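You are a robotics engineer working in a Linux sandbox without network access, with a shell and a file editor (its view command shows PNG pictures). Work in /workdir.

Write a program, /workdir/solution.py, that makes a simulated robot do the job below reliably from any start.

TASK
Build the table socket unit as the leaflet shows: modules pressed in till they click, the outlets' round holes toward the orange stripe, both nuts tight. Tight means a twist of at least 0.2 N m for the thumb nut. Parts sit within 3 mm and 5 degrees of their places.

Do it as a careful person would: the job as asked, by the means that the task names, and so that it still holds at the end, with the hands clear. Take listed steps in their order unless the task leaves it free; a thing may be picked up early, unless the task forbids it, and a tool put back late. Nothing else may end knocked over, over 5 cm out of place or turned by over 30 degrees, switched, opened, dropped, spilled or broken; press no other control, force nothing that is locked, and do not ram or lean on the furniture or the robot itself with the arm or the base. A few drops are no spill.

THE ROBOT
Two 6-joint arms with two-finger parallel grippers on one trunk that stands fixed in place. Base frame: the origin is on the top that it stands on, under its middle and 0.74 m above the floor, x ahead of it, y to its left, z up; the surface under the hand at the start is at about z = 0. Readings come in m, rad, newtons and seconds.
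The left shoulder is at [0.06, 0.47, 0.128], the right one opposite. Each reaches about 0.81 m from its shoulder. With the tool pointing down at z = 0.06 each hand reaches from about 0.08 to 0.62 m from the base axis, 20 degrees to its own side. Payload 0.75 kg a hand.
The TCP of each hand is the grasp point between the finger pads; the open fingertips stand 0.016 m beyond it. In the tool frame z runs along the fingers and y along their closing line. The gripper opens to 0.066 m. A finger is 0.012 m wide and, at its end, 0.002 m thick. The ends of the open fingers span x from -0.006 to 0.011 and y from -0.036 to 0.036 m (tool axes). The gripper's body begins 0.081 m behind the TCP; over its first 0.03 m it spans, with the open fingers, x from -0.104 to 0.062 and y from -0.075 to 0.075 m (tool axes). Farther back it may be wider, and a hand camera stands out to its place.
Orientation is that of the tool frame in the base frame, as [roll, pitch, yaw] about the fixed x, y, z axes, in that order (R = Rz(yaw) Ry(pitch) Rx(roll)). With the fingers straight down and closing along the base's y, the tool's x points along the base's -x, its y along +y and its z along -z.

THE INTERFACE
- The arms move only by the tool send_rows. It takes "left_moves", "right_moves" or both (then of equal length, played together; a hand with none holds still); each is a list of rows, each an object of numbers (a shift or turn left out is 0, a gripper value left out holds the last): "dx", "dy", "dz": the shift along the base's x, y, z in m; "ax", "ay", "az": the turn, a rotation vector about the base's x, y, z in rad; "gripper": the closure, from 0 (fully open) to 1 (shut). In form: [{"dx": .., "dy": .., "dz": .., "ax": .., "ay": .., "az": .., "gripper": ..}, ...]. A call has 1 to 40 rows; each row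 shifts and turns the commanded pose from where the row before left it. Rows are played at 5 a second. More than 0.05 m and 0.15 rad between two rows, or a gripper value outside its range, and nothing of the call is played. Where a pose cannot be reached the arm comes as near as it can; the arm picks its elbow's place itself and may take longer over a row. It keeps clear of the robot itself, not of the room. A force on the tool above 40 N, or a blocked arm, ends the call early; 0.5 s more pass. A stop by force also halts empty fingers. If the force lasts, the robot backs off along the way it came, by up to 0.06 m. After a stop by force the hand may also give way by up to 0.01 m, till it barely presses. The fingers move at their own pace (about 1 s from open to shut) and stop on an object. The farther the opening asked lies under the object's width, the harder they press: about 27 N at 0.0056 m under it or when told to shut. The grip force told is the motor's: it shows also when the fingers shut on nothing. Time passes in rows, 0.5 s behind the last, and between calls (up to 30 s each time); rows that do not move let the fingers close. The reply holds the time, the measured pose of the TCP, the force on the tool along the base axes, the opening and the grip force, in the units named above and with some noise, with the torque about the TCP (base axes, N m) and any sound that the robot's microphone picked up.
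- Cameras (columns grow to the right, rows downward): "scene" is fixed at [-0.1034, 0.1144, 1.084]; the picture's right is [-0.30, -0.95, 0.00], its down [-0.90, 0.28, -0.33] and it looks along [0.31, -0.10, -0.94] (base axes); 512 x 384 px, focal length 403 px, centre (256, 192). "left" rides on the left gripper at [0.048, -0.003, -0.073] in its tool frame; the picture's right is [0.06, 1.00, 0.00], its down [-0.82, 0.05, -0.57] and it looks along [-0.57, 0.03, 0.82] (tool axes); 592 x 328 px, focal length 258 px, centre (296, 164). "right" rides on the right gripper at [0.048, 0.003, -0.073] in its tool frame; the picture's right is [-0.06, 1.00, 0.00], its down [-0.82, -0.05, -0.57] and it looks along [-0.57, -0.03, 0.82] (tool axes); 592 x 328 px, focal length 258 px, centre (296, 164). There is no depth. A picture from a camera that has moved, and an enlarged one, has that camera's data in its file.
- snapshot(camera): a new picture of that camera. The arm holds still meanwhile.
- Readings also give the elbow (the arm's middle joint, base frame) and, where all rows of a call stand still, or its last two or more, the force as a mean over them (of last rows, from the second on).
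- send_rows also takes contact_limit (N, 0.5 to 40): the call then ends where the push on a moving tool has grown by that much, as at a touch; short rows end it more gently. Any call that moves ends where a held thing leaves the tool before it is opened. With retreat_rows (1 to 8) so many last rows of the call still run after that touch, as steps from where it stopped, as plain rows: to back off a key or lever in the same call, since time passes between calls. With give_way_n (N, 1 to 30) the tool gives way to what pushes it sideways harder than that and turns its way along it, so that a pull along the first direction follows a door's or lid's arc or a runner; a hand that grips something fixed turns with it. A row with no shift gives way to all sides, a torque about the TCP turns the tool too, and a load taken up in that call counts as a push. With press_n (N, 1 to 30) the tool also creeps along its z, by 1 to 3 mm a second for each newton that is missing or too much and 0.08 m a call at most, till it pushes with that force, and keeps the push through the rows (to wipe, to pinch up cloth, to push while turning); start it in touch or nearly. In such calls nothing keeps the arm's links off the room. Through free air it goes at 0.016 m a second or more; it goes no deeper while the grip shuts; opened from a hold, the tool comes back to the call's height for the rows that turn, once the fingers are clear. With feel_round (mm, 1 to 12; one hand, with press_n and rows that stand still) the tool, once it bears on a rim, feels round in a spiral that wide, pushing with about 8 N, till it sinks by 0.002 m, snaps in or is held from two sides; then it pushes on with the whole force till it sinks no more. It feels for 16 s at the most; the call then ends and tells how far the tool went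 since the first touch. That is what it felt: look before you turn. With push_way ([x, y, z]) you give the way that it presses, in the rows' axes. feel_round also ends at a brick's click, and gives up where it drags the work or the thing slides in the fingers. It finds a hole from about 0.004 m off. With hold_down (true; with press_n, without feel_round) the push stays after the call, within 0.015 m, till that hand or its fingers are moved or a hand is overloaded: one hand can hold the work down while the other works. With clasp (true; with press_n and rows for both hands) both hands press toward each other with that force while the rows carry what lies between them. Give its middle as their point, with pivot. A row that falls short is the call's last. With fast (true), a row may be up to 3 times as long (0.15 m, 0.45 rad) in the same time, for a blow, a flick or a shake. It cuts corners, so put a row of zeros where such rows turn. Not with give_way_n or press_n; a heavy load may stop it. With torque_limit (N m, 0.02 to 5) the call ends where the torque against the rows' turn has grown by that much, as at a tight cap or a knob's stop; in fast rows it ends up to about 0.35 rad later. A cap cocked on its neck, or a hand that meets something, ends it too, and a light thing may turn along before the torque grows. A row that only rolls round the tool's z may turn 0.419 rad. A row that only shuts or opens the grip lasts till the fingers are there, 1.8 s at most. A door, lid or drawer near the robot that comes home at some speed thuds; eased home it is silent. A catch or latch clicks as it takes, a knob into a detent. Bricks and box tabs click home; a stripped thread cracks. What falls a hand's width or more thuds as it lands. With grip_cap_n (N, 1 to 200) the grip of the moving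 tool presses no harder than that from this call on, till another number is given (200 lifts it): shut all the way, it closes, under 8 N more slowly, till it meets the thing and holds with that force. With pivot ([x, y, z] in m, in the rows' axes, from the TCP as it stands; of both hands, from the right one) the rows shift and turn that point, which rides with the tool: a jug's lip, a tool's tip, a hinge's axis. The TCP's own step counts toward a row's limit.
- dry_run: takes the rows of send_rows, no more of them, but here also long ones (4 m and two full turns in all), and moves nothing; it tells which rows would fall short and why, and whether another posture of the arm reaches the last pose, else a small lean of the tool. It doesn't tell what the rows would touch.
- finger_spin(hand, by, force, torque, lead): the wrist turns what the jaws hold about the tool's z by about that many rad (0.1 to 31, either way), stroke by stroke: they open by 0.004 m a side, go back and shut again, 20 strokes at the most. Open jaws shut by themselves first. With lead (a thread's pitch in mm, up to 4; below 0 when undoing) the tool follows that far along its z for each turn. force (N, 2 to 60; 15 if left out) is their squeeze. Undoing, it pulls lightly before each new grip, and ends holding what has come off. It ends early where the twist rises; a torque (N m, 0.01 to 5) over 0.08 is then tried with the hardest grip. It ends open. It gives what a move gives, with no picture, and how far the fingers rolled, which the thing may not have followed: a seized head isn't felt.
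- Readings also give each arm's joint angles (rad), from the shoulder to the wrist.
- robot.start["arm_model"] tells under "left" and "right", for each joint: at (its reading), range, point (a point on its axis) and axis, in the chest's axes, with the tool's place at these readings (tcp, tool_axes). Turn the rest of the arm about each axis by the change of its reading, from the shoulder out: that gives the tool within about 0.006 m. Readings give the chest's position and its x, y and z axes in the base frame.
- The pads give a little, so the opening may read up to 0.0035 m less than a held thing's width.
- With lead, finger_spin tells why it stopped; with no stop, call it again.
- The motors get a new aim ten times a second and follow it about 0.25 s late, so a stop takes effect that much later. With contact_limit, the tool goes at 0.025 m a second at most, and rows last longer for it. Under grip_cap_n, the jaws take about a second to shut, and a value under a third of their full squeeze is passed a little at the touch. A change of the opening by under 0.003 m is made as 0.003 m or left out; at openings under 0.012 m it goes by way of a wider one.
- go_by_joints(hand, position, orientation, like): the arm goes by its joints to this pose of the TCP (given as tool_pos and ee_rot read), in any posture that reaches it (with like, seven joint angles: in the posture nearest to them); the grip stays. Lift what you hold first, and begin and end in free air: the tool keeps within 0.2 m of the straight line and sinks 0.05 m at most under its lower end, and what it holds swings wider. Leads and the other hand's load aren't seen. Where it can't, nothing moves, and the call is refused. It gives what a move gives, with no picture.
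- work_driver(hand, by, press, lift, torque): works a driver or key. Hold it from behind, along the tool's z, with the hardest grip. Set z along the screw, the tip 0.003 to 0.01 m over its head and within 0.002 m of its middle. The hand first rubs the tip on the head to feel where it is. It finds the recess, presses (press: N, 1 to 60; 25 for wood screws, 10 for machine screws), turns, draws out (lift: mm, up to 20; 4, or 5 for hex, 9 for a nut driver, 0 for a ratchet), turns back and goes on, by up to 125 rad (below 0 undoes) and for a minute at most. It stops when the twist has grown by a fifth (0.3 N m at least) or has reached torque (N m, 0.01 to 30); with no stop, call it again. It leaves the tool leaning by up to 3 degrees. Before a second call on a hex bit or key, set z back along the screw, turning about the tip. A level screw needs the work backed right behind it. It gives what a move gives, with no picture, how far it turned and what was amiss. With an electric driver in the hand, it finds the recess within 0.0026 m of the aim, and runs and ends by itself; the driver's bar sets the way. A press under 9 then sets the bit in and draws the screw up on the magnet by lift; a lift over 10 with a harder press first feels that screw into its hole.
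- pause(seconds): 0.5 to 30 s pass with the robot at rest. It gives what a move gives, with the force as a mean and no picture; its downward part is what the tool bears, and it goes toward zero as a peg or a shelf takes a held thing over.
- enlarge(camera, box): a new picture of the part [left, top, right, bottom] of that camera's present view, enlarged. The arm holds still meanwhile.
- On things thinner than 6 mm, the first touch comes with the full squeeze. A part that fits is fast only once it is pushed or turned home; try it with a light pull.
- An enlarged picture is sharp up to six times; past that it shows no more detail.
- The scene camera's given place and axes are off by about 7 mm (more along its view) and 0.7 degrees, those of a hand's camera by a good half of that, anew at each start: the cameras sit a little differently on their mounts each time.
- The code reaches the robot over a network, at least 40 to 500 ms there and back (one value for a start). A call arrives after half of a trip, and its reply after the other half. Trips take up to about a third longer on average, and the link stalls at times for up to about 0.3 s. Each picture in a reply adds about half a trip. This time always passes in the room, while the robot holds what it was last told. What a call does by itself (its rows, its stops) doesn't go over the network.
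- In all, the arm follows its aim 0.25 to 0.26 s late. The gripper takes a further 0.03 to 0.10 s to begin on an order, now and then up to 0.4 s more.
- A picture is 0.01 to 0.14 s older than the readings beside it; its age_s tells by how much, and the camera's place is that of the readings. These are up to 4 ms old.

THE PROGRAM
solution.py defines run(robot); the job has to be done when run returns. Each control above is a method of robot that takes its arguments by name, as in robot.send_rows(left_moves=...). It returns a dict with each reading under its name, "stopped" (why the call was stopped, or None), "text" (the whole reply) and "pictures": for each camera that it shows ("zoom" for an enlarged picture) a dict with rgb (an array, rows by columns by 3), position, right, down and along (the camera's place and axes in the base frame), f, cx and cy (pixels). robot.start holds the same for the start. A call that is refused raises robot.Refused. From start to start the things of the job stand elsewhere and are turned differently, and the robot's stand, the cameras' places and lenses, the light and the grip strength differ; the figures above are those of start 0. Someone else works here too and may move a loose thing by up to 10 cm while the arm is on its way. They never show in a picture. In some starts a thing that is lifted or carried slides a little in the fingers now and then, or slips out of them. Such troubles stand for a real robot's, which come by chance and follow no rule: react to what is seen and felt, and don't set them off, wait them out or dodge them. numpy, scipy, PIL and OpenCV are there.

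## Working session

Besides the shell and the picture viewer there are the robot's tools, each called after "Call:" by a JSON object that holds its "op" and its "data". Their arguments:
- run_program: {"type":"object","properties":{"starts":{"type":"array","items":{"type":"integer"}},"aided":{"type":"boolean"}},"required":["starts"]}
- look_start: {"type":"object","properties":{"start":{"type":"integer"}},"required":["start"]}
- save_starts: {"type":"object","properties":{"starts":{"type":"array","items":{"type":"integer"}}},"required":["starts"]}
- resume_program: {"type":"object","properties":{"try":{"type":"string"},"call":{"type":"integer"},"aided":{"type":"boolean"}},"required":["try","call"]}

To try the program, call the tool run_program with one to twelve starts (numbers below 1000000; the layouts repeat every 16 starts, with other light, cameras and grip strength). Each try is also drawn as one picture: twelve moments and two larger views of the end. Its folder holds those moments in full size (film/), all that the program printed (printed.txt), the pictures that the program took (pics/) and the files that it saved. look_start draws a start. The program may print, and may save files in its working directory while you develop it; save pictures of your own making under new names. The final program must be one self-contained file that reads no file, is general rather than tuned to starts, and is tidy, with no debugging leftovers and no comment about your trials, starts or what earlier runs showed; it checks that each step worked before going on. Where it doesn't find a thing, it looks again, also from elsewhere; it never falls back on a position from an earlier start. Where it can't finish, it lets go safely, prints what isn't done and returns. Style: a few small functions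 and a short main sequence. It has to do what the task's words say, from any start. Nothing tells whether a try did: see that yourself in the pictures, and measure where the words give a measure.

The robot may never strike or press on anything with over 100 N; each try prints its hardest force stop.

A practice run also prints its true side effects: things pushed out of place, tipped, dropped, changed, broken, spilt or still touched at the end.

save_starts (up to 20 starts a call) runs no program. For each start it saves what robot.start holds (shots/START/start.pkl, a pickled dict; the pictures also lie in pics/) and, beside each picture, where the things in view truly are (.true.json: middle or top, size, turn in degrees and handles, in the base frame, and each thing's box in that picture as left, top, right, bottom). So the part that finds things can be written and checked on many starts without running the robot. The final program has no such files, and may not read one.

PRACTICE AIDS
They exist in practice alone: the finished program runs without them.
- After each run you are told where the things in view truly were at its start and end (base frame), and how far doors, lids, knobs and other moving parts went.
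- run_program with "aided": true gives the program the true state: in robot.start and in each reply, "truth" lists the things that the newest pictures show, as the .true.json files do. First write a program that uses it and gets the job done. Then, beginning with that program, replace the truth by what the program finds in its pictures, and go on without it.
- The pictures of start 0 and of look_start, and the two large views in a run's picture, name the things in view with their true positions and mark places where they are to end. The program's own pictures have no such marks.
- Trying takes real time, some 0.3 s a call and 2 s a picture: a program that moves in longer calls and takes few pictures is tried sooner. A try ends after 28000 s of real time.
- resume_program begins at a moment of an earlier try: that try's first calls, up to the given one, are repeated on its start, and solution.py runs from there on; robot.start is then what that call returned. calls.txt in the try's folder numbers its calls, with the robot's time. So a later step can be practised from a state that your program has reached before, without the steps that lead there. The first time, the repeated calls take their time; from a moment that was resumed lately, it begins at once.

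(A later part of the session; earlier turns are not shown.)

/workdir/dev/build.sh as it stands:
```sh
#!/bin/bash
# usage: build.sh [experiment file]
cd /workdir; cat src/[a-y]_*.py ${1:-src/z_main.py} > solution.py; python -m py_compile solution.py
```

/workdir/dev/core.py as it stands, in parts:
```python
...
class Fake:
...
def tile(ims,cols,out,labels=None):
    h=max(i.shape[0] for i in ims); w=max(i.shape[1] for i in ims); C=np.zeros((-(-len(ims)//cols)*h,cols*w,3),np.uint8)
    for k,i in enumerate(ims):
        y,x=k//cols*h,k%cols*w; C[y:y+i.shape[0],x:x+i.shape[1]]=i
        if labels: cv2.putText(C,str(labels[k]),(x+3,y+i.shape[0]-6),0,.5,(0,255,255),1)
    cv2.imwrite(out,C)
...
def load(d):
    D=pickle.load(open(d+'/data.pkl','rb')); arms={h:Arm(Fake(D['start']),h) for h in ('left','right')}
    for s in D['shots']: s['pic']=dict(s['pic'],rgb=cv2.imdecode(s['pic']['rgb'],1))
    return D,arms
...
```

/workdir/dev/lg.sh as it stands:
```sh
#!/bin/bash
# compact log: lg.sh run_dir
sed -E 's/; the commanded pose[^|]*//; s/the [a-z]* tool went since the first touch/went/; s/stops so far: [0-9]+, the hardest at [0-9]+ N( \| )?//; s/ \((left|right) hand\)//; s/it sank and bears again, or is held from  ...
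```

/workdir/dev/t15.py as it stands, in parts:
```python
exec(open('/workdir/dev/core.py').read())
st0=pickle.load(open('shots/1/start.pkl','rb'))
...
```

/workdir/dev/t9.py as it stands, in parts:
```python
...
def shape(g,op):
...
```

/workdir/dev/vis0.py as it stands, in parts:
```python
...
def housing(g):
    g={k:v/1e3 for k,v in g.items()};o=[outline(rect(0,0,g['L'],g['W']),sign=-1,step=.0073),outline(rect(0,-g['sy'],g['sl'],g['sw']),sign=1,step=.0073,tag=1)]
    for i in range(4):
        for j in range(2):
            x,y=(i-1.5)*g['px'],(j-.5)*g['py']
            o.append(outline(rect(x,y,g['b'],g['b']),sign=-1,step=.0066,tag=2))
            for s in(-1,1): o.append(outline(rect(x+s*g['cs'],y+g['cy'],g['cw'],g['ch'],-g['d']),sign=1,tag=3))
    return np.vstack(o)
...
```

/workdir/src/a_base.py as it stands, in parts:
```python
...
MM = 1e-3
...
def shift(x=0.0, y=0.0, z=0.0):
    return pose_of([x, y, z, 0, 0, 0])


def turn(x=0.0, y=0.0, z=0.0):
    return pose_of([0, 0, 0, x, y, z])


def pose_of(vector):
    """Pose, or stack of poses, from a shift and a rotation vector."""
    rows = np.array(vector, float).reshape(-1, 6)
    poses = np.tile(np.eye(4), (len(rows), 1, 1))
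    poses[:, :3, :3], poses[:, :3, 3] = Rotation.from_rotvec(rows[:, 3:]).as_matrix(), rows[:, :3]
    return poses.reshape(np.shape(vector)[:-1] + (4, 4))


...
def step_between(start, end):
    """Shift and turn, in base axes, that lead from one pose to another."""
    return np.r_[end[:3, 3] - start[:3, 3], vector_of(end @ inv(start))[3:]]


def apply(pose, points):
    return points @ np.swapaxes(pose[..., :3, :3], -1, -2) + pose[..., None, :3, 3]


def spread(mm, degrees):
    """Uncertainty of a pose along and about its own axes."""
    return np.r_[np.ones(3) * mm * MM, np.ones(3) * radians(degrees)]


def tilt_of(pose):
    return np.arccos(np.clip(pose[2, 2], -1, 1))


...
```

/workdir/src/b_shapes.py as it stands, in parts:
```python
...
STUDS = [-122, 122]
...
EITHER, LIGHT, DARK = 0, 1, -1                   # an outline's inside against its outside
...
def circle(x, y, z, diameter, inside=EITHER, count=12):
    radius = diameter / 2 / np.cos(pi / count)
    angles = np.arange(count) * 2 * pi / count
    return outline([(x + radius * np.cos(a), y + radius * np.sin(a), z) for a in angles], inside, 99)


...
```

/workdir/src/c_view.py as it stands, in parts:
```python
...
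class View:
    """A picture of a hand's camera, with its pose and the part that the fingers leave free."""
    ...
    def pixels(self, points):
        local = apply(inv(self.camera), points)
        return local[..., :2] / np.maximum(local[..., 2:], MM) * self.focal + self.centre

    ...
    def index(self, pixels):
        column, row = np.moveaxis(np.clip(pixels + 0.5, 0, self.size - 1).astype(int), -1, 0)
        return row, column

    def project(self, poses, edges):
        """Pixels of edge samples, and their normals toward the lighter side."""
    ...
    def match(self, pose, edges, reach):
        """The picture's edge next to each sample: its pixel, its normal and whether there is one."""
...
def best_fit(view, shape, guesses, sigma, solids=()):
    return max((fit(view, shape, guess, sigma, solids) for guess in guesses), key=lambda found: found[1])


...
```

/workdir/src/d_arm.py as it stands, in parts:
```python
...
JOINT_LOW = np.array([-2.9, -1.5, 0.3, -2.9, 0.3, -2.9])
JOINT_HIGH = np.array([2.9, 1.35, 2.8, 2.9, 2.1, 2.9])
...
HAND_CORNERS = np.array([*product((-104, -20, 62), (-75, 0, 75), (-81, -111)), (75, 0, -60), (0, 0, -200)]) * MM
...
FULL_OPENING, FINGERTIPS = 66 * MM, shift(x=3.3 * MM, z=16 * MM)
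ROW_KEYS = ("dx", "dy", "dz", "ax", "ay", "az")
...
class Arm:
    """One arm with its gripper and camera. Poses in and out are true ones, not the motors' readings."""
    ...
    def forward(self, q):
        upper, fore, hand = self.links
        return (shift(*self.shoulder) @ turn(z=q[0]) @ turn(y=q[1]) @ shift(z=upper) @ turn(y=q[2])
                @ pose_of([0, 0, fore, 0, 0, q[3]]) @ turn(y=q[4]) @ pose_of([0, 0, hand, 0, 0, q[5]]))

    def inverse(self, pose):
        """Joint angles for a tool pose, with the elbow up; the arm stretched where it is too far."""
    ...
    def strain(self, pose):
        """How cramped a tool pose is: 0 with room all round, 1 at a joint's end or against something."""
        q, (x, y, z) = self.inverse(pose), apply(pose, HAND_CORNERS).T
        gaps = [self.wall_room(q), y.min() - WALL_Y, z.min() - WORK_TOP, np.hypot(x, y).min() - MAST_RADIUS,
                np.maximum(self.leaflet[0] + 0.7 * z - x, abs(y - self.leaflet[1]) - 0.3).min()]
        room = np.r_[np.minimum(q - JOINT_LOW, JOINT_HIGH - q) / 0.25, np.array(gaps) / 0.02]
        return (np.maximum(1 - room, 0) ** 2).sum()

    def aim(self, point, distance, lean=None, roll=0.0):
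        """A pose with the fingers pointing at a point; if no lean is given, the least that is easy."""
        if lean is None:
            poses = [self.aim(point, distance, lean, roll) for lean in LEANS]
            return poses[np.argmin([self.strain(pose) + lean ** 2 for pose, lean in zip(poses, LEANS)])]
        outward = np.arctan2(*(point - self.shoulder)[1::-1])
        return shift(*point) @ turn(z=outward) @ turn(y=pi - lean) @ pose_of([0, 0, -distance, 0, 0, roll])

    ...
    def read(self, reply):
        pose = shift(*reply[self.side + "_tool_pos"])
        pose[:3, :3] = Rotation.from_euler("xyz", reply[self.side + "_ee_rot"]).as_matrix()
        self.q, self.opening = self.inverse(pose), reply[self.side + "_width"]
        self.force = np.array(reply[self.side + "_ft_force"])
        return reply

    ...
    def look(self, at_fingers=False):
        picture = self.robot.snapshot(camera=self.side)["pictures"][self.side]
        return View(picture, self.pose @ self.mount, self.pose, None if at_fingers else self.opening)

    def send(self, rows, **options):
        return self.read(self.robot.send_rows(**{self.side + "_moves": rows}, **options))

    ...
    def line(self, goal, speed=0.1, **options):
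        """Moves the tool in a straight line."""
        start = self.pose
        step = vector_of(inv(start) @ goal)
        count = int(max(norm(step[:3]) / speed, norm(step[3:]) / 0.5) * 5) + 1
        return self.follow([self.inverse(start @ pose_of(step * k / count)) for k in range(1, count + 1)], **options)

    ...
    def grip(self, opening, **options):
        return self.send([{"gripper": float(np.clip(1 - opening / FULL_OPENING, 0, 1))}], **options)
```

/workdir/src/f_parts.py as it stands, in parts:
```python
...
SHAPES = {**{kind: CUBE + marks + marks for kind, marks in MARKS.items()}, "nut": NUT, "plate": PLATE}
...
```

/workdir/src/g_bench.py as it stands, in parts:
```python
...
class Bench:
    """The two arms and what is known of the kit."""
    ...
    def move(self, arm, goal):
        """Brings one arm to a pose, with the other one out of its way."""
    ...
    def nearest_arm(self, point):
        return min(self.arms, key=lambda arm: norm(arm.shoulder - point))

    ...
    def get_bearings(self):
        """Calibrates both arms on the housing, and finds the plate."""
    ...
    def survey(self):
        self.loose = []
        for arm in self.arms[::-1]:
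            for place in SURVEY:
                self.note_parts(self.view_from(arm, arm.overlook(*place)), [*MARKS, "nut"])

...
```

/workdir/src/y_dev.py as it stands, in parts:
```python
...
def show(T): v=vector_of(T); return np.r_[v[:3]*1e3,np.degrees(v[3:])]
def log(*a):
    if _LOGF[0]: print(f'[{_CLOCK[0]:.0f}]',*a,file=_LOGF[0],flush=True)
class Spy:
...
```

View /tmp/a.png

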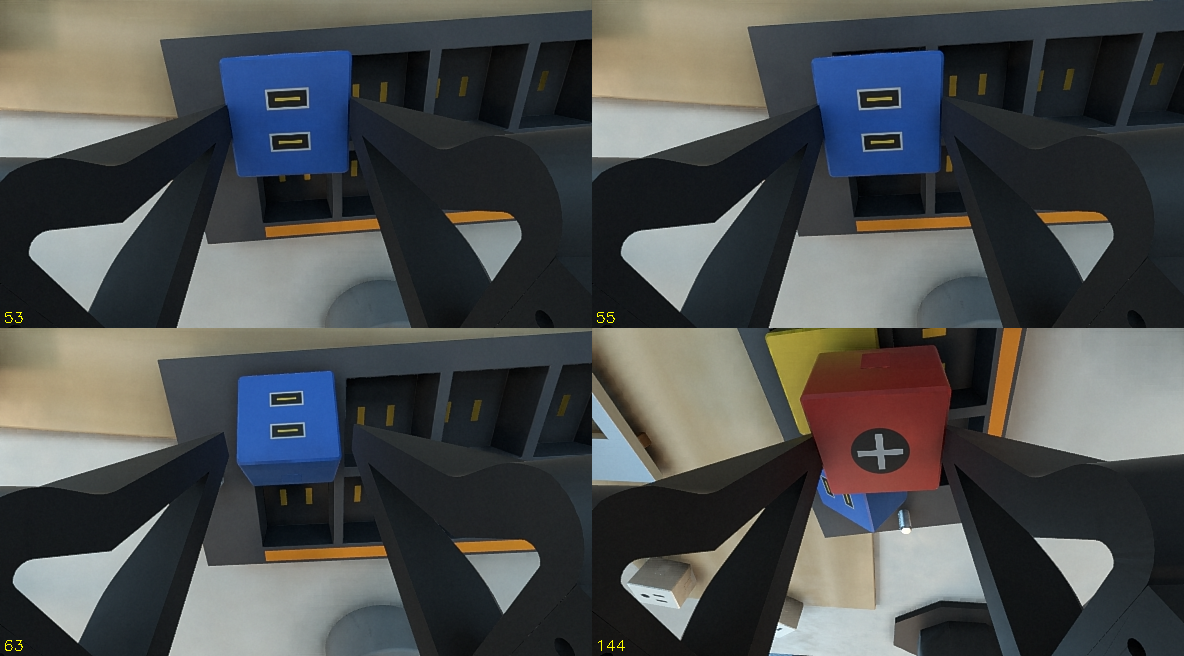

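```bash
cd /workdir; cat > dev/e_geo.py <<'EOF'
def run(robot):
    robot=Spy(robot); bench=Bench(robot); Z=[]; S=[]; C=[]
    bench.get_bearings(); bench.survey()
    def zoom(arm,tag,point,size,pose):
        v=arm.look(); c=v.pixels(point[None])[0]; h=size/2*v.focal/norm(point-v.camera[:3,3])
        box=[int(max(0,c[0]-h)),int(max(0,c[1]-h)),int(min(592,c[0]+h)),int(min(328,c[1]+h))]
        p=robot.enlarge(camera=arm.side,box=box)['pictures']['zoom']
        Z.append(dict(tag=tag,pic=p,camera=v.camera,pose=pose,base=dict(rgb=v.rgb,f=v.focal,cx=296,cy=164),tool=v.tool,opening=arm.opening,box=box))
    def watch(arm,point,dist,elev,roll=0):
        best=None
        for az in np.arange(0,2*pi,pi/8):
            cam=shift(*point)@turn(z=az)@turn(y=pi-elev)@turn(z=pi/2)@turn(x=-.15)@shift(z=-dist); T=cam@inv(arm.mount)
            c=arm.strain(T)+max(0,.065-(T@FINGERTIPS)[2,3])*100
            if best is None or c<best[0]: best=(c,T)
        log('watch',round(best[0],2),show(best[1]))
        if best[0]<1: bench.move(arm,best[1]); return True
    seen=set()
    for kind,pose,_ in list(bench.loose):
        if kind in seen or tilt_of(pose)>.2: continue
        seen.add(kind); arm=bench.nearest_arm(pose[:3,3])
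        for elev in (0,.75)+((1.1,) if kind=='nut' else ()):
            if watch(arm,pose[:3,3],.135,elev): zoom(arm,(kind,elev),pose[:3,3]-[0,0,.008*elev],.05 if kind=='nut' else .065,pose)
    for arm,x in zip(bench.arms,STUDS):
        for T,name in ((bench.housing,'stud'),(bench.plate,'hole')):
            p=min(((T@shift(s*MM,0,.005))[:3,3] for s in STUDS),key=lambda p:norm(p-arm.shoulder))
            if arm.side=='left' and watch(arm,p,.15,.95): zoom(arm,(name,.95),p,.06,T)
    # stiffness: closed fingertips on the housing's end
    for arm,x in zip(bench.arms,(-1,1)):
        p=(bench.housing@shift(x*.115,.035,0))[:3,3] if x<0 else (bench.housing@shift(-.052,0,0))[:3,3]
        T=arm.aim(p,.016)@shift(x=-.0033); bench.move(arm,shift(z=.03)@T); arm.grip(0)
        r=arm.line(shift(z=-.01)@T,speed=.02,contact_limit=4); log('touch',show(inv(T)@arm.pose),r['stopped'])
        q0=arm.q.copy(); cmd=arm.forward(q0); J=np.array([step_between(arm.forward(q0),arm.forward(q0+1e-5*e))/1e-5 for e in np.eye(6)]).T
        for K in ([200,360,360,80,80,80],[200,360,200,80,80,80],[200,250,360,80,80,80]):
            for F in (0,8,16,24,0):
                qc=q0+J.T@[0,0,-F,0,0,0]/np.array(K); Tc=arm.forward(qc); st=step_between(cmd,Tc); cmd=Tc
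                r=arm.send([dict(zip(ROW_KEYS,(st/3).tolist()))]*3+[{}]*3)
                S.append(dict(side=arm.side,cmd=qc,q=arm.q,J=J,w=np.r_[arm.force,r[arm.side+'_wrist_torque']]))
                log(K[1:3],F,'lag',(qc-arm.q)*1e3,'F',arm.force,r[arm.side+'_wrist_torque'],'moved',np.r_[step_between(arm.forward(q0),arm.forward(arm.q))]*1e3,r['stopped'])
                if r['stopped']: cmd=arm.forward(arm.q)
        arm.lag[:]=0; arm.line(shift(z=.04)@T); arm.grip(FULL_OPENING)
    # self collision
    arm=bench.arms[0]; rng=np.random.default_rng(0)
    bench.move(arm,arm.aim(np.array([.25,.33,.13]),0,0,0))
    for k in range(150):
        r,az,z=rng.uniform(.11,.2),rng.uniform(-1,-.3),rng.uniform(.025,.12)
        T=shift(*(arm.shoulder*[1,1,0]+[r*np.cos(az),r*np.sin(az),z]))@turn(z=az+rng.uniform(-2.2,2.2))@turn(y=pi+rng.uniform(-.5,.5))
        q=arm.inverse(T)
        if (q<JOINT_LOW).any() or (q>JOINT_HIGH).any(): continue
        st=step_between(arm.forward(arm.q),T)
        t=robot._r.dry_run(left_moves=[dict(zip(ROW_KEYS,st.tolist()))])['text']; C.append((T,t))
    _pk.dump((Z,S,C),open('geo.pkl','wb'))
EOF
dev/build.sh dev/e_geo.py
```

```text
(no output)
```

Call:
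{"op": "run_program", "data": {"starts": [2], "aided": true}}

```text
start 2: the program ran to its end; ended at 321 s after 262 calls; force stops 0; side effects: none; picture: runs/017_start2/film.png
truly, at the start (base frame, m): socket housing middle [0.26, 0.02, 0.038], turned -89.0 degrees; face plate middle [0.421, 0.024, 0.03], turned -89.0 degrees; fuse module middle [0.202, -0.345, 0.027], turned 174.0 degrees; outlet module middle [0.233, 0.23, 0.027], turned -5.0 degrees; outlet module middle [0.365, -0.161, 0.027], turned 153.0 degrees; outlet module middle [0.469, 0.297, 0.027], turned 126.0 degrees; charger module middle [0.177, -0.193, 0.023], turned 97.0 degrees; video module middle [0.206, 0.345, 0.027], turned -124.0 degrees; network module middle [0.351, 0.236, 0.027], turned 110.0 degrees; audio module middle [0.342, -0.344, 0.027], turned 102.0 degrees; thumb nut middle [0.4, 0.38, 0.018], turned 42.0 degrees; thumb nut middle [0.457, -0.275, 0.018], turned -3.0 degrees; socket kit board middle [0.338, 0.022, 0.009], turned -89.0 degrees; socket unit leaflet middle [0.623, 0.0, 0.133], turned -90.0 degrees
truly, at the end (base frame, m): socket housing middle [0.26, 0.02, 0.038], turned -89.0 degrees; face plate middle [0.421, 0.024, 0.03], turned -89.0 degrees; fuse module middle [0.202, -0.345, 0.027], turned 174.0 degrees; outlet module middle [0.233, 0.229, 0.027], turned -5.0 degrees; outlet module middle [0.365, -0.161, 0.027], turned 153.0 degrees; outlet module middle [0.469, 0.297, 0.027], turned 126.0 degrees; charger module middle [0.177, -0.193, 0.023], turned 97.0 degrees; video module middle [0.295, 0.346, 0.027], turned -124.0 degrees; network module middle [0.351, 0.236, 0.027], turned 110.0 degrees; audio module middle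 [0.342, -0.344, 0.027], turned 102.0 degrees; thumb nut middle [0.4, 0.379, 0.018], turned 42.0 degrees; thumb nut middle [0.457, -0.275, 0.018], turned -3.0 degrees; socket kit board middle [0.338, 0.022, 0.009], turned -89.0 degrees
```

```bash
cd /workdir; dev/lg.sh runs/017_start2 | grep -v watch | cut -c1-200; cat > dev/t16.py <<'EOF'
exec(open('/workdir/dev/core.py').read())
Z,S,C=pickle.load(open('runs/017_start2/geo.pkl','rb'))
print([(z['tag'],z['pic']['rgb'].shape[:2]) for z in Z])
for T,t in C[:6]: print(t[:300].replace('\n',' | '))
tile([cv2.resize(z['pic']['rgb'][...,::-1],(250,250),interpolation=cv2.INTER_AREA) for z in Z],6,'/tmp/a.png',[z['tag'] for z in Z])
EOF
python dev/t16.py
```

```text
[180] # 72 send_rows row 9: TOUCH
[180] touch [ 1.78 -1.34 -2.12 -0.41 0.47 0.62] row 9: TOUCH
[182] [360, 360] 0 lag [-0.2 -0.02 0.41 -0.01 -0.38 -0.2 ] F [-0.8 0.5 -0.3] [-0.01, -0.07, 0.02] moved [ 0.1 -0. 0.1 0. -0. 0. ] None
[184] [360, 360] 8 lag [-3.52 8.03 6.96 6.52 -0.51 -6.25] F [-0.7 1.6 5.8] [-0.03, -0.09, 0.0] moved [ 0.4 -0.2 -0.1 -4.01 4.81 0.26] None
[186] [360, 360] 16 lag [-3.74 17.28 12.38 6.54 -1.24 -2.54] F [-1. 0.8 10.1] [-0.14, -0.05, 0.02] moved [ 0.4 -0.1 -0.1 -4.02 4.8 4.26] None
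[188] [360, 360] 24 lag [-4.08 26.36 18.04 6.36 -2.05 -2.87] F [-1.2 0.3 17.6] [-0.1, -0.04, 0.03] moved [ 0.5 -0. -0.1 -4.02 4.8 4.26] None
[190] [360, 360] 0 lag [-3.42 -0.75 0.66 4.33 -4.22 3.8 ] F [-0.9 0.3 0.1] [0.02, 0.07, 0.01] moved [ 0.1 0.9 -0.1 1.38 5.48 9.18] None
[192] [360, 200] 0 lag [-3.48 -1.01 1.43 4.33 -4.74 3.74] F [0.5 0.6 0.8] [0.06, 0.12, -0.02] moved [0.2 0.8 0. 1.38 5.48 9.18] None
[194] [360, 200] 8 lag [-3.87 8.52 10.39 4.33 -1.66 2.29] F [0.2 0.9 7.5] [-0.04, -0.05, -0.02] moved [ 0.5 0.6 -0.2 -1.19 3.94 8.17] None
[196] [360, 200] 16 lag [-4.01 17.77 20.42 4.16 -2.38 2.15] F [ 1.7 -2.3 14.2] [-0.05, -0.07, 0.0] moved [ 0.5 0.7 -0.2 -1.19 3.94 8.17] None
[198] [360, 200] 24 lag [-4.31 29.4 26.9 4.34 2.05 2.73] F [ 3. -2.8 19.1] [-0.2, -0.13, 0.03] moved [ 0.5 0.8 -0.2 -4.63 1.89 9.17] None
[200] [360, 200] 0 lag [-4.6 1.92 -3.45 6.65 -2.92 1.68] F [-1.2 1.6 -0.8] [-0.05, -0.07, 0.04] moved [-0.4 1.7 -0.1 0.26 7.36 9.28] None
[202] [250, 360] 0 lag [-4.65 2.35 -3.3 6.81 -1.51 1.57] F [-1. 1.8 0.1] [-0.09, -0.05, -0.03] moved [-0.2 1.4 0.1 -1.45 6.33 9.27] None
[204] [250, 360] 8 lag [-4.76 13.92 3.14 6.64 -1.63 1.46] F [-0.9 1.7 5.9] [-0.1, -0.06, -0.02] moved [ 0. 1.2 -0.3 -1.45 6.33 9.27] None
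[206] [250, 360] 16 lag [-5.01 25.79 10.58 6.26 -5.01 0.31] F [-0.6 0.5 16.4] [0.0, 0.04, -0.01] moved [ 0.1 1.3 -0.3 0.27 7.36 8.28] None
[208] [250, 360] 24 lag [-5.26 38.04 17.1 6.09 -5.88 0.06] F [-3.4 5.1 24.5] [-0.05, -0.05, -0.03] moved [ 0.3 1.2 -0.4 0.27 7.36 8.28] None
[210] [250, 360] 0 lag [-4.15 -1.45 0.93 4.25 -5.79 5.1 ] F [-0.7 1.7 -0.2] [-0.11, -0.03, 0.01] moved [ 0.2 1.3 -0.3 3.09 6.51 11.18] None
[227] # 93 send_rows row 7: TOUCH
[227] touch [ 3.25 0.82 -2.41 -0.23 1.14 -0.09] row 7: TOUCH
[229] [360, 360] 0 lag [ 0.55 -0.8 12.03 4.88 -13.34 1.48] F [-1.1 -4.7 -0.8] [0.1, -0.04, 0.0] moved [ 1.2 -0.4 3.1 -3.73 -3.86 1.61] None
[231] [360, 360] 8 lag [ -0.23 6.34 18.82 6.96 -13.04 -5.71] F [-2.1 -4.1 3.3] [0.08, -0.03, 0.01] moved [ 1. -1. -0.1 -10.98 -3.04 -4.52] None
[233] [360, 360] 16 lag [ -0.23 18.98 25.8 6.64 -11.46 -5.71] F [-0.2 1. 11.1] [-0.02, 0.02, 0.01] moved [ 1. -1. -0.1 -10.98 -3.04 -4.52] None
[235] [360, 360] 24 lag [-0.33 32.22 31.31 6.32 -9.02 -5.81] F [ 0.9 3.5 18.2] [-0.15, 0.05, -0.02] moved [ 0.9 -1.1 -0.2 -10.98 -3.04 -4.52] None
[237] [360, 360] 0 lag [ 0.09 -5.07 9.91 6.24 -13.89 -5.21] F [-2.1 -2.4 -0.5] [0.06, -0.07, 0.0] moved [ 0.9 -1.2 0. -10.6 -2.12 -4.45] None
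[239] [360, 200] 0 lag [ -0.04 -5.92 12.16 6.25 -15.29 -5.35] F [-1.7 -2.6 -0.3] [0.04, -0.04, -0.03] moved [ 0.9 -1. 0.2 -10.6 -2.12 -4.45] None
[241] [360, 200] 8 lag [ 0.13 4.72 27.93 6.85 -18.95 -5.4 ] F [1.1 2.3 7.4] [-0.07, 0.03, 0.02] moved [ 1. -1.5 0. -14.68 -1.53 -4.51] None
[243] [360, 200] 16 lag [ -0.06 19.58 36.28 6.58 -13.37 -5.55] F [ 0.1 -0.1 12.5] [0.07, 0.01, 0.01] moved [ 0.9 -1.5 -0. -12.83 -2.29 -4.51] None
[245] [360, 200] 24 lag [ 0.9 32.49 47.96 4.16 -11.17 -4.24] F [ 3.2 5.7 20.5] [-0.12, 0.0, 0.06] moved [ 1. -1.6 -0.1 -12.07 -0.44 -4.37] None
[247] [360, 200] 0 lag [ 1.19 -5.81 11.35 4.09 -16.57 -3.78] F [-1.6 -2.8 0.1] [0.01, -0.03, 0.02] moved [ 1. -1.5 0. -11.69 0.48 -4.29] None
[249] [250, 360] 0 lag [ 1.05 -4.63 9.74 4.14 -14.14 -3.9 ] F [-0.2 -2.8 -0.2] [0.05, -0.03, -0.02] moved [ 1. -1.3 0.2 -9.84 -0.28 -4.3 ] None
[251] [250, 360] 8 lag [ 1.15 12.79 17.48 3.81 -12.55 -3.79] F [-0.9 -0.3 7.3] [0.0, 0.03, -0.03] moved [ 1.1 -1.2 0. -9.84 -0.28 -4.3 ] None
[253] [250, 360] 16 lag [ 0.83 28.86 28.16 4.42 -14.57 -3.32] F [-2.1 -4.4 15.9] [-0.01, 0.04, -0.03] moved [ 1.1 -1.2 -0.1 -12.07 -0.45 -3.37] None
[255] [250, 360] 24 lag [ 0.9 47.53 34.25 4.1 -12.58 -3.25] F [ 0.2 0.2 25.9] [-0.22, 0.12, -0.02] moved [ 1.1 -1.3 -0.1 -12.07 -0.45 -3.37] None
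[258] [250, 360] 0 lag [ 1.14 -9.98 19.18 3.99 -22.24 -2.89] F [-0.8 -2.9 -1.5] [0.01, 0.0, 0.02] moved [ 1.1 -1.1 0. -13.54 1.23 -3.29] None
[(('fuse', 0), (328, 592)), (('fuse', 0.75), (328, 592)), (('audio', 0), (328, 592)), (('audio', 0.75), (328, 592)), (('outlet', 0), (328, 592)), (('video', 0), (328, 592)), (('video', 0.75), (328, 592)), (('network', 0), (328, 592)), (('stud', 0.95), (328, 592))]
left hand would fall short: row 1 (row 1: the arm would meet the robot's body; short by 0.022 m and 0.401 rad; no clear posture reaches the last pose from here; it does with the tool turned by [0.489, 0.105, 0.157] rad about the base axes)
every row is in reach
every row is in reach
left hand would fall short: row 1 (row 1: the arm would meet the robot's body; short by 0.027 m and 0.122 rad; no clear posture reaches the last pose from here)
left hand would fall short: row 1 (row 1: the arm would meet the robot's body; short by 0.03 m and 0.105 rad; no clear posture reaches the last pose from here; it does with the tool turned by [0.454, 0.262, -0.035] rad about the base axes)
every row is in reach
```

View /tmp/a.png

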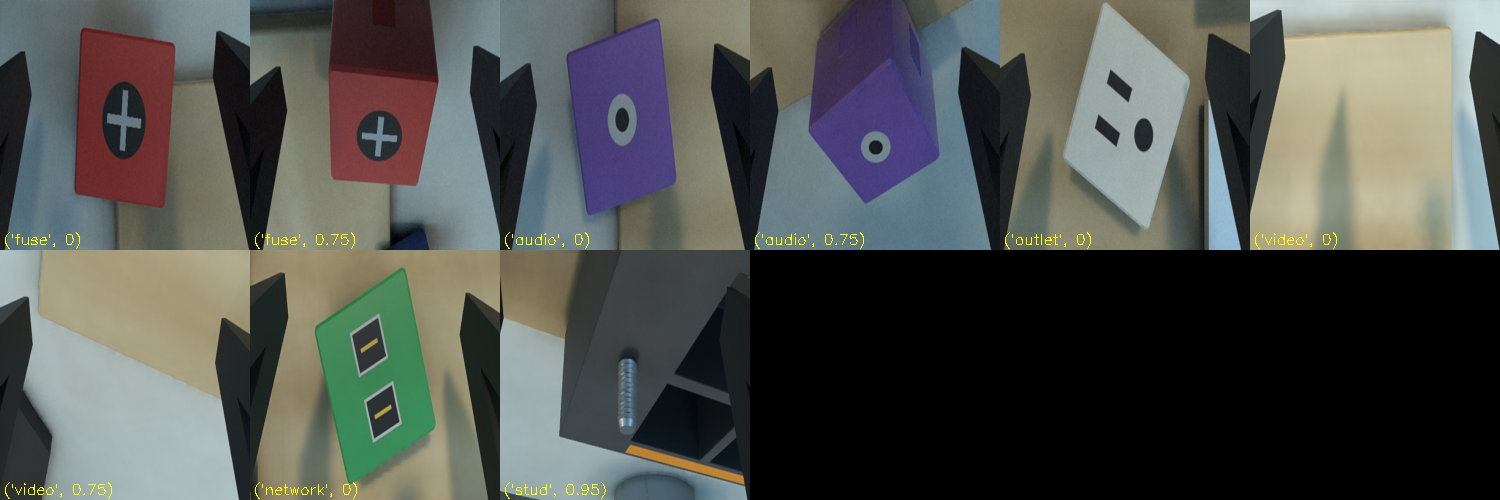

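```bash
cd /workdir
cat > dev/t17.py <<'EOF'
exec(open('/workdir/dev/core.py').read())
Z,S,C=pickle.load(open('runs/017_start2/geo.pkl','rb'))
st0=pickle.load(open('shots/2/start.pkl','rb')); a=Arm(Fake(st0),'left')
y=np.array(['no clear posture' in t for T,t in C]); y2=np.array(['fall short' in t for T,t in C]); print(len(y),y.sum(),y2.sum(),set(t.split('row 1: ')[1][:30] for T,t in C if 'row 1: ' in t))
res=[]
pts=np.array([*product(np.linspace(-104,62,7),np.linspace(-75,75,5),(-81,-111)),(75,0,-60),(0,0,-200),(0,40,0),(0,-40,0),(0,50,-50),(0,-50,-50)])*MM
for name,P in (('corners',HAND_CORNERS),('dense',pts),('cross',np.array([(-104,0,-81),(-104,0,-111),(62,0,-81),(62,0,-111),(0,75,-81),(0,-75,-81),(0,75,-111),(0,-75,-111),(75,0,-60),(0,0,-200)])*MM)):
  for top in (.1,.13,.15,.17,.2,.25,.4):
    for R in (.04,.06,.08):
        g=[]
        for T,t in C:
            p=apply(T,P); g.append(np.hypot(np.maximum(np.hypot(*(p[:,:2]-a.shoulder[:2]).T)-R,0)+0*p[:,2],np.maximum(p[:,2]-top,0)).min())
        g=np.array(g); th=g[y].max(); res.append(((g[~y2]<=th).sum(),name,top,R,round(th,3)))
for r in sorted(res)[:8]: print(r)
for (T,t),yy in sorted(zip(C,y),key=lambda x:np.hypot(*(x[0][0][:2,3]-a.shoulder[:2])))[::-1]:
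    if yy:
        q=a.inverse(T); print(round(np.hypot(*(T[:2,3]-a.shoulder[:2])),3),round(T[2,3],3),q,t.split('short by ')[1][:22])
        if np.hypot(*(T[:2,3]-a.shoulder[:2]))<.14: break
EOF
python dev/t17.py
python - <<'EOF'
s=open('/workdir/dev/e_geo.py').read()
s=s[:s.index('    # stiffness')]+"    _pk.dump((Z,S,C),open('geo.pkl','wb'))\n"
s=s.replace("if kind in seen or tilt_of(pose)>.2: continue","if kind not in('nut','charger','video'): continue").replace("for elev in (0,.75)+((1.1,) if kind=='nut' else ()):","for elev in (0,.6)+((.9,1.1) if kind=='nut' else ()):").replace("watch(arm,pose[:3,3],.135,elev)","watch(arm,pose[:3,3],.15,elev)").replace("if best[0]<1:","if best[0]<1.5:")
s=s.replace("if arm.side=='left' and watch(arm,p,.15,.95)","if watch(arm,p,.17,.85)")
open('/workdir/dev/e_geo2.py','w').write(s)
EOF
dev/build.sh dev/e_geo2.py
```

```text
150 53 53 {"the arm would meet the robot's"}
(np.int64(28), 'corners', 0.17, 0.08, np.float64(0.012))
(np.int64(32), 'corners', 0.15, 0.06, np.float64(0.036))
(np.int64(34), 'corners', 0.15, 0.04, np.float64(0.052))
(np.int64(35), 'dense', 0.15, 0.04, np.float64(0.052))
(np.int64(35), 'dense', 0.17, 0.08, np.float64(0.012))
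(np.int64(38), 'dense', 0.15, 0.06, np.float64(0.036))
(np.int64(39), 'cross', 0.1, 0.04, np.float64(0.089))
(np.int64(40), 'corners', 0.17, 0.06, np.float64(0.032))
0.172 0.038 [-0.7  -0.19  2.45 -0.03  0.89 -0.93] 0.005 m and 0.035 rad;
0.167 0.029 [-1.18 -0.24  2.57  0.43  0.8   1.45] 0.022 m and 0.401 rad;
0.167 0.041 [-0.83 -0.32  2.54  0.2   0.82 -1.07] 0.008 m and 0.07 rad; 
0.167 0.041 [ 0.05 -0.13  2.45 -0.41  1.01  2.22] 0.016 m and 0.175 rad;
0.164 0.043 [-0.33 -0.31  2.52 -0.13  0.86  1.01] 0.01 m and 0.052 rad; 
0.161 0.062 [-0.76 -0.18  2.4   0.36  1.14  0.87] 0.006 m and 0.052 rad;
0.157 0.052 [-0.88 -0.22  2.43  0.19  1.05  0.88] 0.012 m and 0.14 rad; 
0.156 0.031 [-0.86 -0.11  2.5   0.47  1.   -2.32] 0.035 m and 0.489 rad;
0.154 0.055 [-0.78 -0.26  2.45  0.25  1.06 -2.13] 0.019 m and 0.349 rad;
0.151 0.047 [-0.57 -0.25  2.46 -0.14  1.02 -0.86] 0.019 m and 0.175 rad;
0.15 0.054 [-0.89 -0.27  2.45  0.15  1.05  0.93] 0.018 m and 0.192 rad;
0.148 0.033 [-0.14 -0.09  2.43 -0.21  1.04 -0.55] 0.011 m and 0.105 rad;
0.148 0.064 [-0.64 -0.28  2.43  0.27  1.14  0.93] 0.022 m and 0.175 rad;
0.148 0.036 [-0.05 -0.63  2.78 -0.59  0.79  1.36] 0.024 m and 0.122 rad;
0.147 0.085 [-0.57 -0.37  2.39  0.12  1.19 -2.21] 0.009 m and 0.209 rad;
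0.146 0.034 [-0.99 -0.46  2.64  0.13  0.78 -0.56] 0.014 m and 0.035 rad;
0.146 0.07 [-0.02 -0.4   2.48 -0.3   1.11 -1.31] 0.019 m and 0.367 rad;
0.144 0.071 [-0.32 -0.48  2.52 -0.31  1.08 -1.57] 0.02 m and 0.401 rad; 
0.144 0.047 [-0.83 -0.29  2.51  0.28  1.02  1.08] 0.031 m and 0.349 rad;
0.144 0.046 [-0.35 -0.52  2.64 -0.29  0.88  1.12] 0.019 m and 0.105 rad;
0.143 0.048 [-0.64 -0.4   2.54 -0.08  0.95  1.05] 0.022 m and 0.175 rad;
0.142 0.075 [-0.69 -0.32  2.4   0.08  1.19  0.51] 0.006 m and 0.035 rad;
0.141 0.055 [-0.75 -0.21  2.45  0.34  1.15  0.78] 0.032 m and 0.262 rad;
0.139 0.089 [-0.97 -0.45  2.42  0.08  1.2   1.21] 0.016 m and 0.227 rad;
```

Call:
{"op": "run_program", "data": {"starts": [33], "aided": true}}

```text
start 33: the program ran to its end; ended at 154 s after 75 calls; force stops 0; side effects: none; picture: runs/018_start33/film.png
truly, at the start (base frame, m): socket housing middle [0.262, 0.022, 0.038], turned -90.0 degrees; face plate middle [0.423, 0.022, 0.03], turned -90.0 degrees; fuse module middle [0.22, -0.251, 0.027], turned -9.0 degrees; outlet module middle [0.252, 0.215, 0.027], turned 115.0 degrees; outlet module middle [0.325, -0.188, 0.027], turned -98.0 degrees; outlet module middle [0.432, 0.32, 0.027], turned 67.0 degrees; charger module middle [0.449, -0.305, 0.027], turned 69.0 degrees; video module middle [0.278, 0.401, 0.025], turned -75.0 degrees; network module middle [0.325, 0.232, 0.027], turned -104.0 degrees; audio module middle [0.332, -0.298, 0.027], turned 113.0 degrees; thumb nut middle [0.345, 0.367, 0.018], turned 105.0 degrees; thumb nut middle [0.468, -0.201, 0.018], turned 53.0 degrees; socket kit board middle [0.34, 0.022, 0.009], turned -90.0 degrees; socket unit leaflet middle [0.616, 0.045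, 0.133], turned -89.0 degrees
truly, at the end (base frame, m): socket housing middle [0.262, 0.022, 0.038], turned -90.0 degrees; face plate middle [0.423, 0.022, 0.03], turned -90.0 degrees; fuse module middle [0.22, -0.251, 0.027], turned -9.0 degrees; outlet module middle [0.252, 0.215, 0.027], turned 115.0 degrees; outlet module middle [0.325, -0.188, 0.027], turned -98.0 degrees; outlet module middle [0.432, 0.32, 0.027], turned 67.0 degrees; charger module middle [0.449, -0.305, 0.027], turned 69.0 degrees; video module middle [0.278, 0.401, 0.025], turned -75.0 degrees; network module middle [0.325, 0.232, 0.027], turned -104.0 degrees; audio module middle [0.332, -0.298, 0.027], turned 113.0 degrees; thumb nut middle [0.29, 0.305, 0.018], turned 106.0 degrees; thumb nut middle [0.468, -0.201, 0.018], turned 53.0 degrees; socket kit board middle [0.34, 0.022, 0.009], turned -90.0 degrees; socket unit leaflet middle [0.616, 0.045, 0.133], turned -89.0 degrees
```

```bash
cd /workdir; cat > dev/t16.py <<'EOF'
exec(open('/workdir/dev/core.py').read())
Z,S,C=pickle.load(open('runs/018_start33/geo.pkl','rb'))
print([(z['tag']) for z in Z]); print({k:v for k,v in Z[0]['pic'].items() if k!='rgb'},Z[0]['box'])
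Z=[z for z in Z if z['tag'][0] not in('charger','video')]
tile([np.uint8(255*(z['pic']['rgb'][:,132:460,::-1]/255.)**.6) for z in Z],4,'/tmp/a.png',[z['tag'] for z in Z])
EOF
python dev/t16.py
```

```text
[('nut', 0), ('nut', 0.6), ('charger', 0), ('charger', 0.6), ('video', 0), ('video', 0.6), ('nut', 0), ('nut', 0.6), ('stud', 0.95), ('hole', 0.95), ('stud', 0.95)]
{'position': array([ 0.46, -0.23,  0.17]), 'right': array([-1.  ,  0.07, -0.02]), 'down': array([0.07, 0.99, 0.15]), 'along': array([ 0.03,  0.15, -0.99]), 'f': 950.5, 'cx': 325.5, 'cy': 154.8, 'age_s': 0.084} [244, 122, 332, 211]
```

View /tmp/a.png

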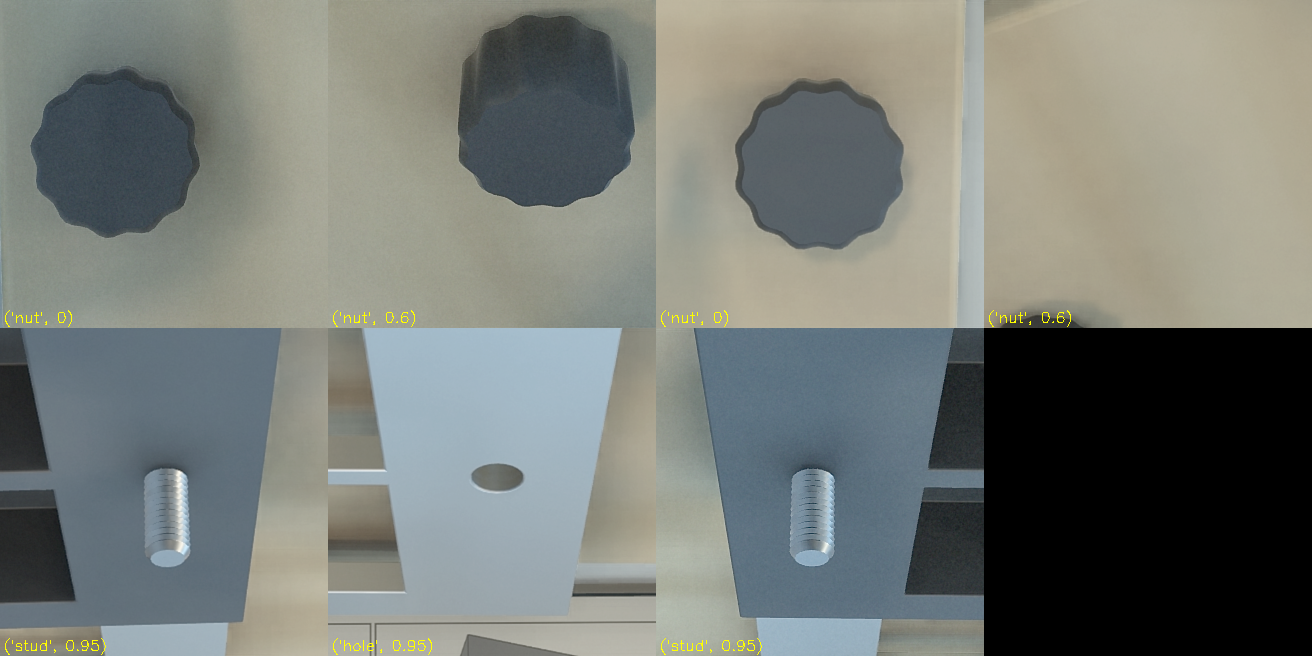

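```bash
cd /workdir; cat > dev/t18.py <<'EOF'
exec(open('/workdir/dev/core.py').read())
Z=pickle.load(open('runs/017_start2/geo.pkl','rb'))[0]+pickle.load(open('runs/018_start33/geo.pkl','rb'))[0]
def rect(x,y,z,l,w,ins,n=6):
    c=np.array([(x-l/2,y-w/2,z),(x+l/2,y-w/2,z),(x+l/2,y+w/2,z),(x-l/2,y+w/2,z)]); R=[]
    for a,b in zip(c,np.roll(c,-1,0)):
        t=(b-a)/norm(b-a)*(ins or 1); R+=[[*(a+(b-a)*k)*MM,*t,abs(ins)] for k in np.linspace(.15,.85,n)]
    return np.array(R)
M={'charger':([7.8,13.5,5.5,15,7],lambda p:[rect(0,s*p[0],0,p[1],p[2],DARK) for s in(-1,1)]+[rect(0,s*p[0],0,p[3],p[4],LIGHT) for s in(-1,1)]),
'video':([19.5,6.2,21,7.7],lambda p:[rect(0,0,0,p[0],p[1],DARK),rect(0,0,0,p[2],p[3],LIGHT)]),
'network':([9,12.6,10.3,14,11.8],lambda p:[rect(0,s*p[0],0,p[1],p[2],DARK) for s in(-1,1)]+[rect(0,s*p[0],0,p[3],p[4],LIGHT) for s in(-1,1)]),
'audio':([14,6.5],lambda p:[circle(0,0,0,p[0],LIGHT,16),circle(0,0,0,p[1],DARK)]),
'fuse':([20.3],lambda p:[circle(0,0,0,p[0],DARK,24)]),
'outlet':([6.3,6.3,3.6,10.6,-9,8.4],lambda p:[rect(s*p[0],p[1],0,p[2],p[3],DARK) for s in(-1,1)]+[circle(0,p[4],0,p[5],DARK)])}
ims=[];labels=[]
for z in Z:
    kind,el=z['tag']
    if kind not in M or el: continue
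    v=View(z['pic'],z['camera'],z['tool'],None); b=View(z['base'],z['camera'],z['tool'],None)
    T,s=best_fit(b,SHAPES[kind],[z['pose']]*3,spread(4,4))
    if s<.6: continue
    p0,fn=M[kind]; x=np.r_[np.zeros(6),p0]
    def ed(x): return np.vstack([rect(0,0,-1.2,45,45,0,12)]+fn(x[6:]))
    for reach in (8,5,3,3):
        px,n,ok=v.match(T@pose_of(x[:6]*spread(1,1)),ed(x),reach)
        r=least_squares(lambda y:np.r_[((v.project(T@pose_of(y[:6]*spread(1,1)),ed(y))[0]-px)*n).sum(1)[ok],y[3:5]*.3],x,loss='soft_l1',f_scale=.3); x=r.x
    print(kind,'dpose',x[:6],'params',x[6:],round(r.fun.std(),2))
    T=T@pose_of(x[:6]*spread(1,1)); g=np.mgrid[-25:25:.16,-25:25:.16]; u=np.float32(v.pixels(apply(T,np.dstack([g[1],-g[0],0*g[0]])*MM)))
    ims.append(cv2.remap(z['pic']['rgb'][...,::-1].copy(),u[...,0],u[...,1],cv2.INTER_CUBIC)); labels.append(kind)
z=[z for z in Z if z['tag']==('audio',.75)][0]; ims.append(z['pic']['rgb'][:313,140:453,::-1]); z=[z for z in Z if z['tag']==('charger',.6)][0]; ims.append(z['pic']['rgb'][:313,140:453,::-1])
tile(ims,4,'/tmp/a.png')
EOF
python dev/t18.py
```

```text
fuse dpose [ 0.09 -0.43 -1.96 -1.21 -0.34 -0.02] params [20.7] 0.14
audio dpose [ 0.32 -0.09 -1.98  0.19 -0.26  0.12] params [13.7   6.38] 0.13
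outlet dpose [-0.2  -0.12 -1.44  0.22  1.03 -0.04] params [ 6.36  6.37  3.9  11.04 -9.17  8.65] 0.09
network dpose [-0.12 -0.44 -1.9   0.11  0.87 -0.04] params [ 9.22 12.76 10.39 14.51 12.1 ] 0.1
charger dpose [ 0.05 -0.26 -2.3  -0.41 -0.04 -0.03] params [ 8.   13.66  5.65 15.33  7.3 ] 0.09
video dpose [-0.48  0.14  0.65 -0.12 -0.46  0.07] params [19.24  6.03 20.82  7.71] 0.13
```

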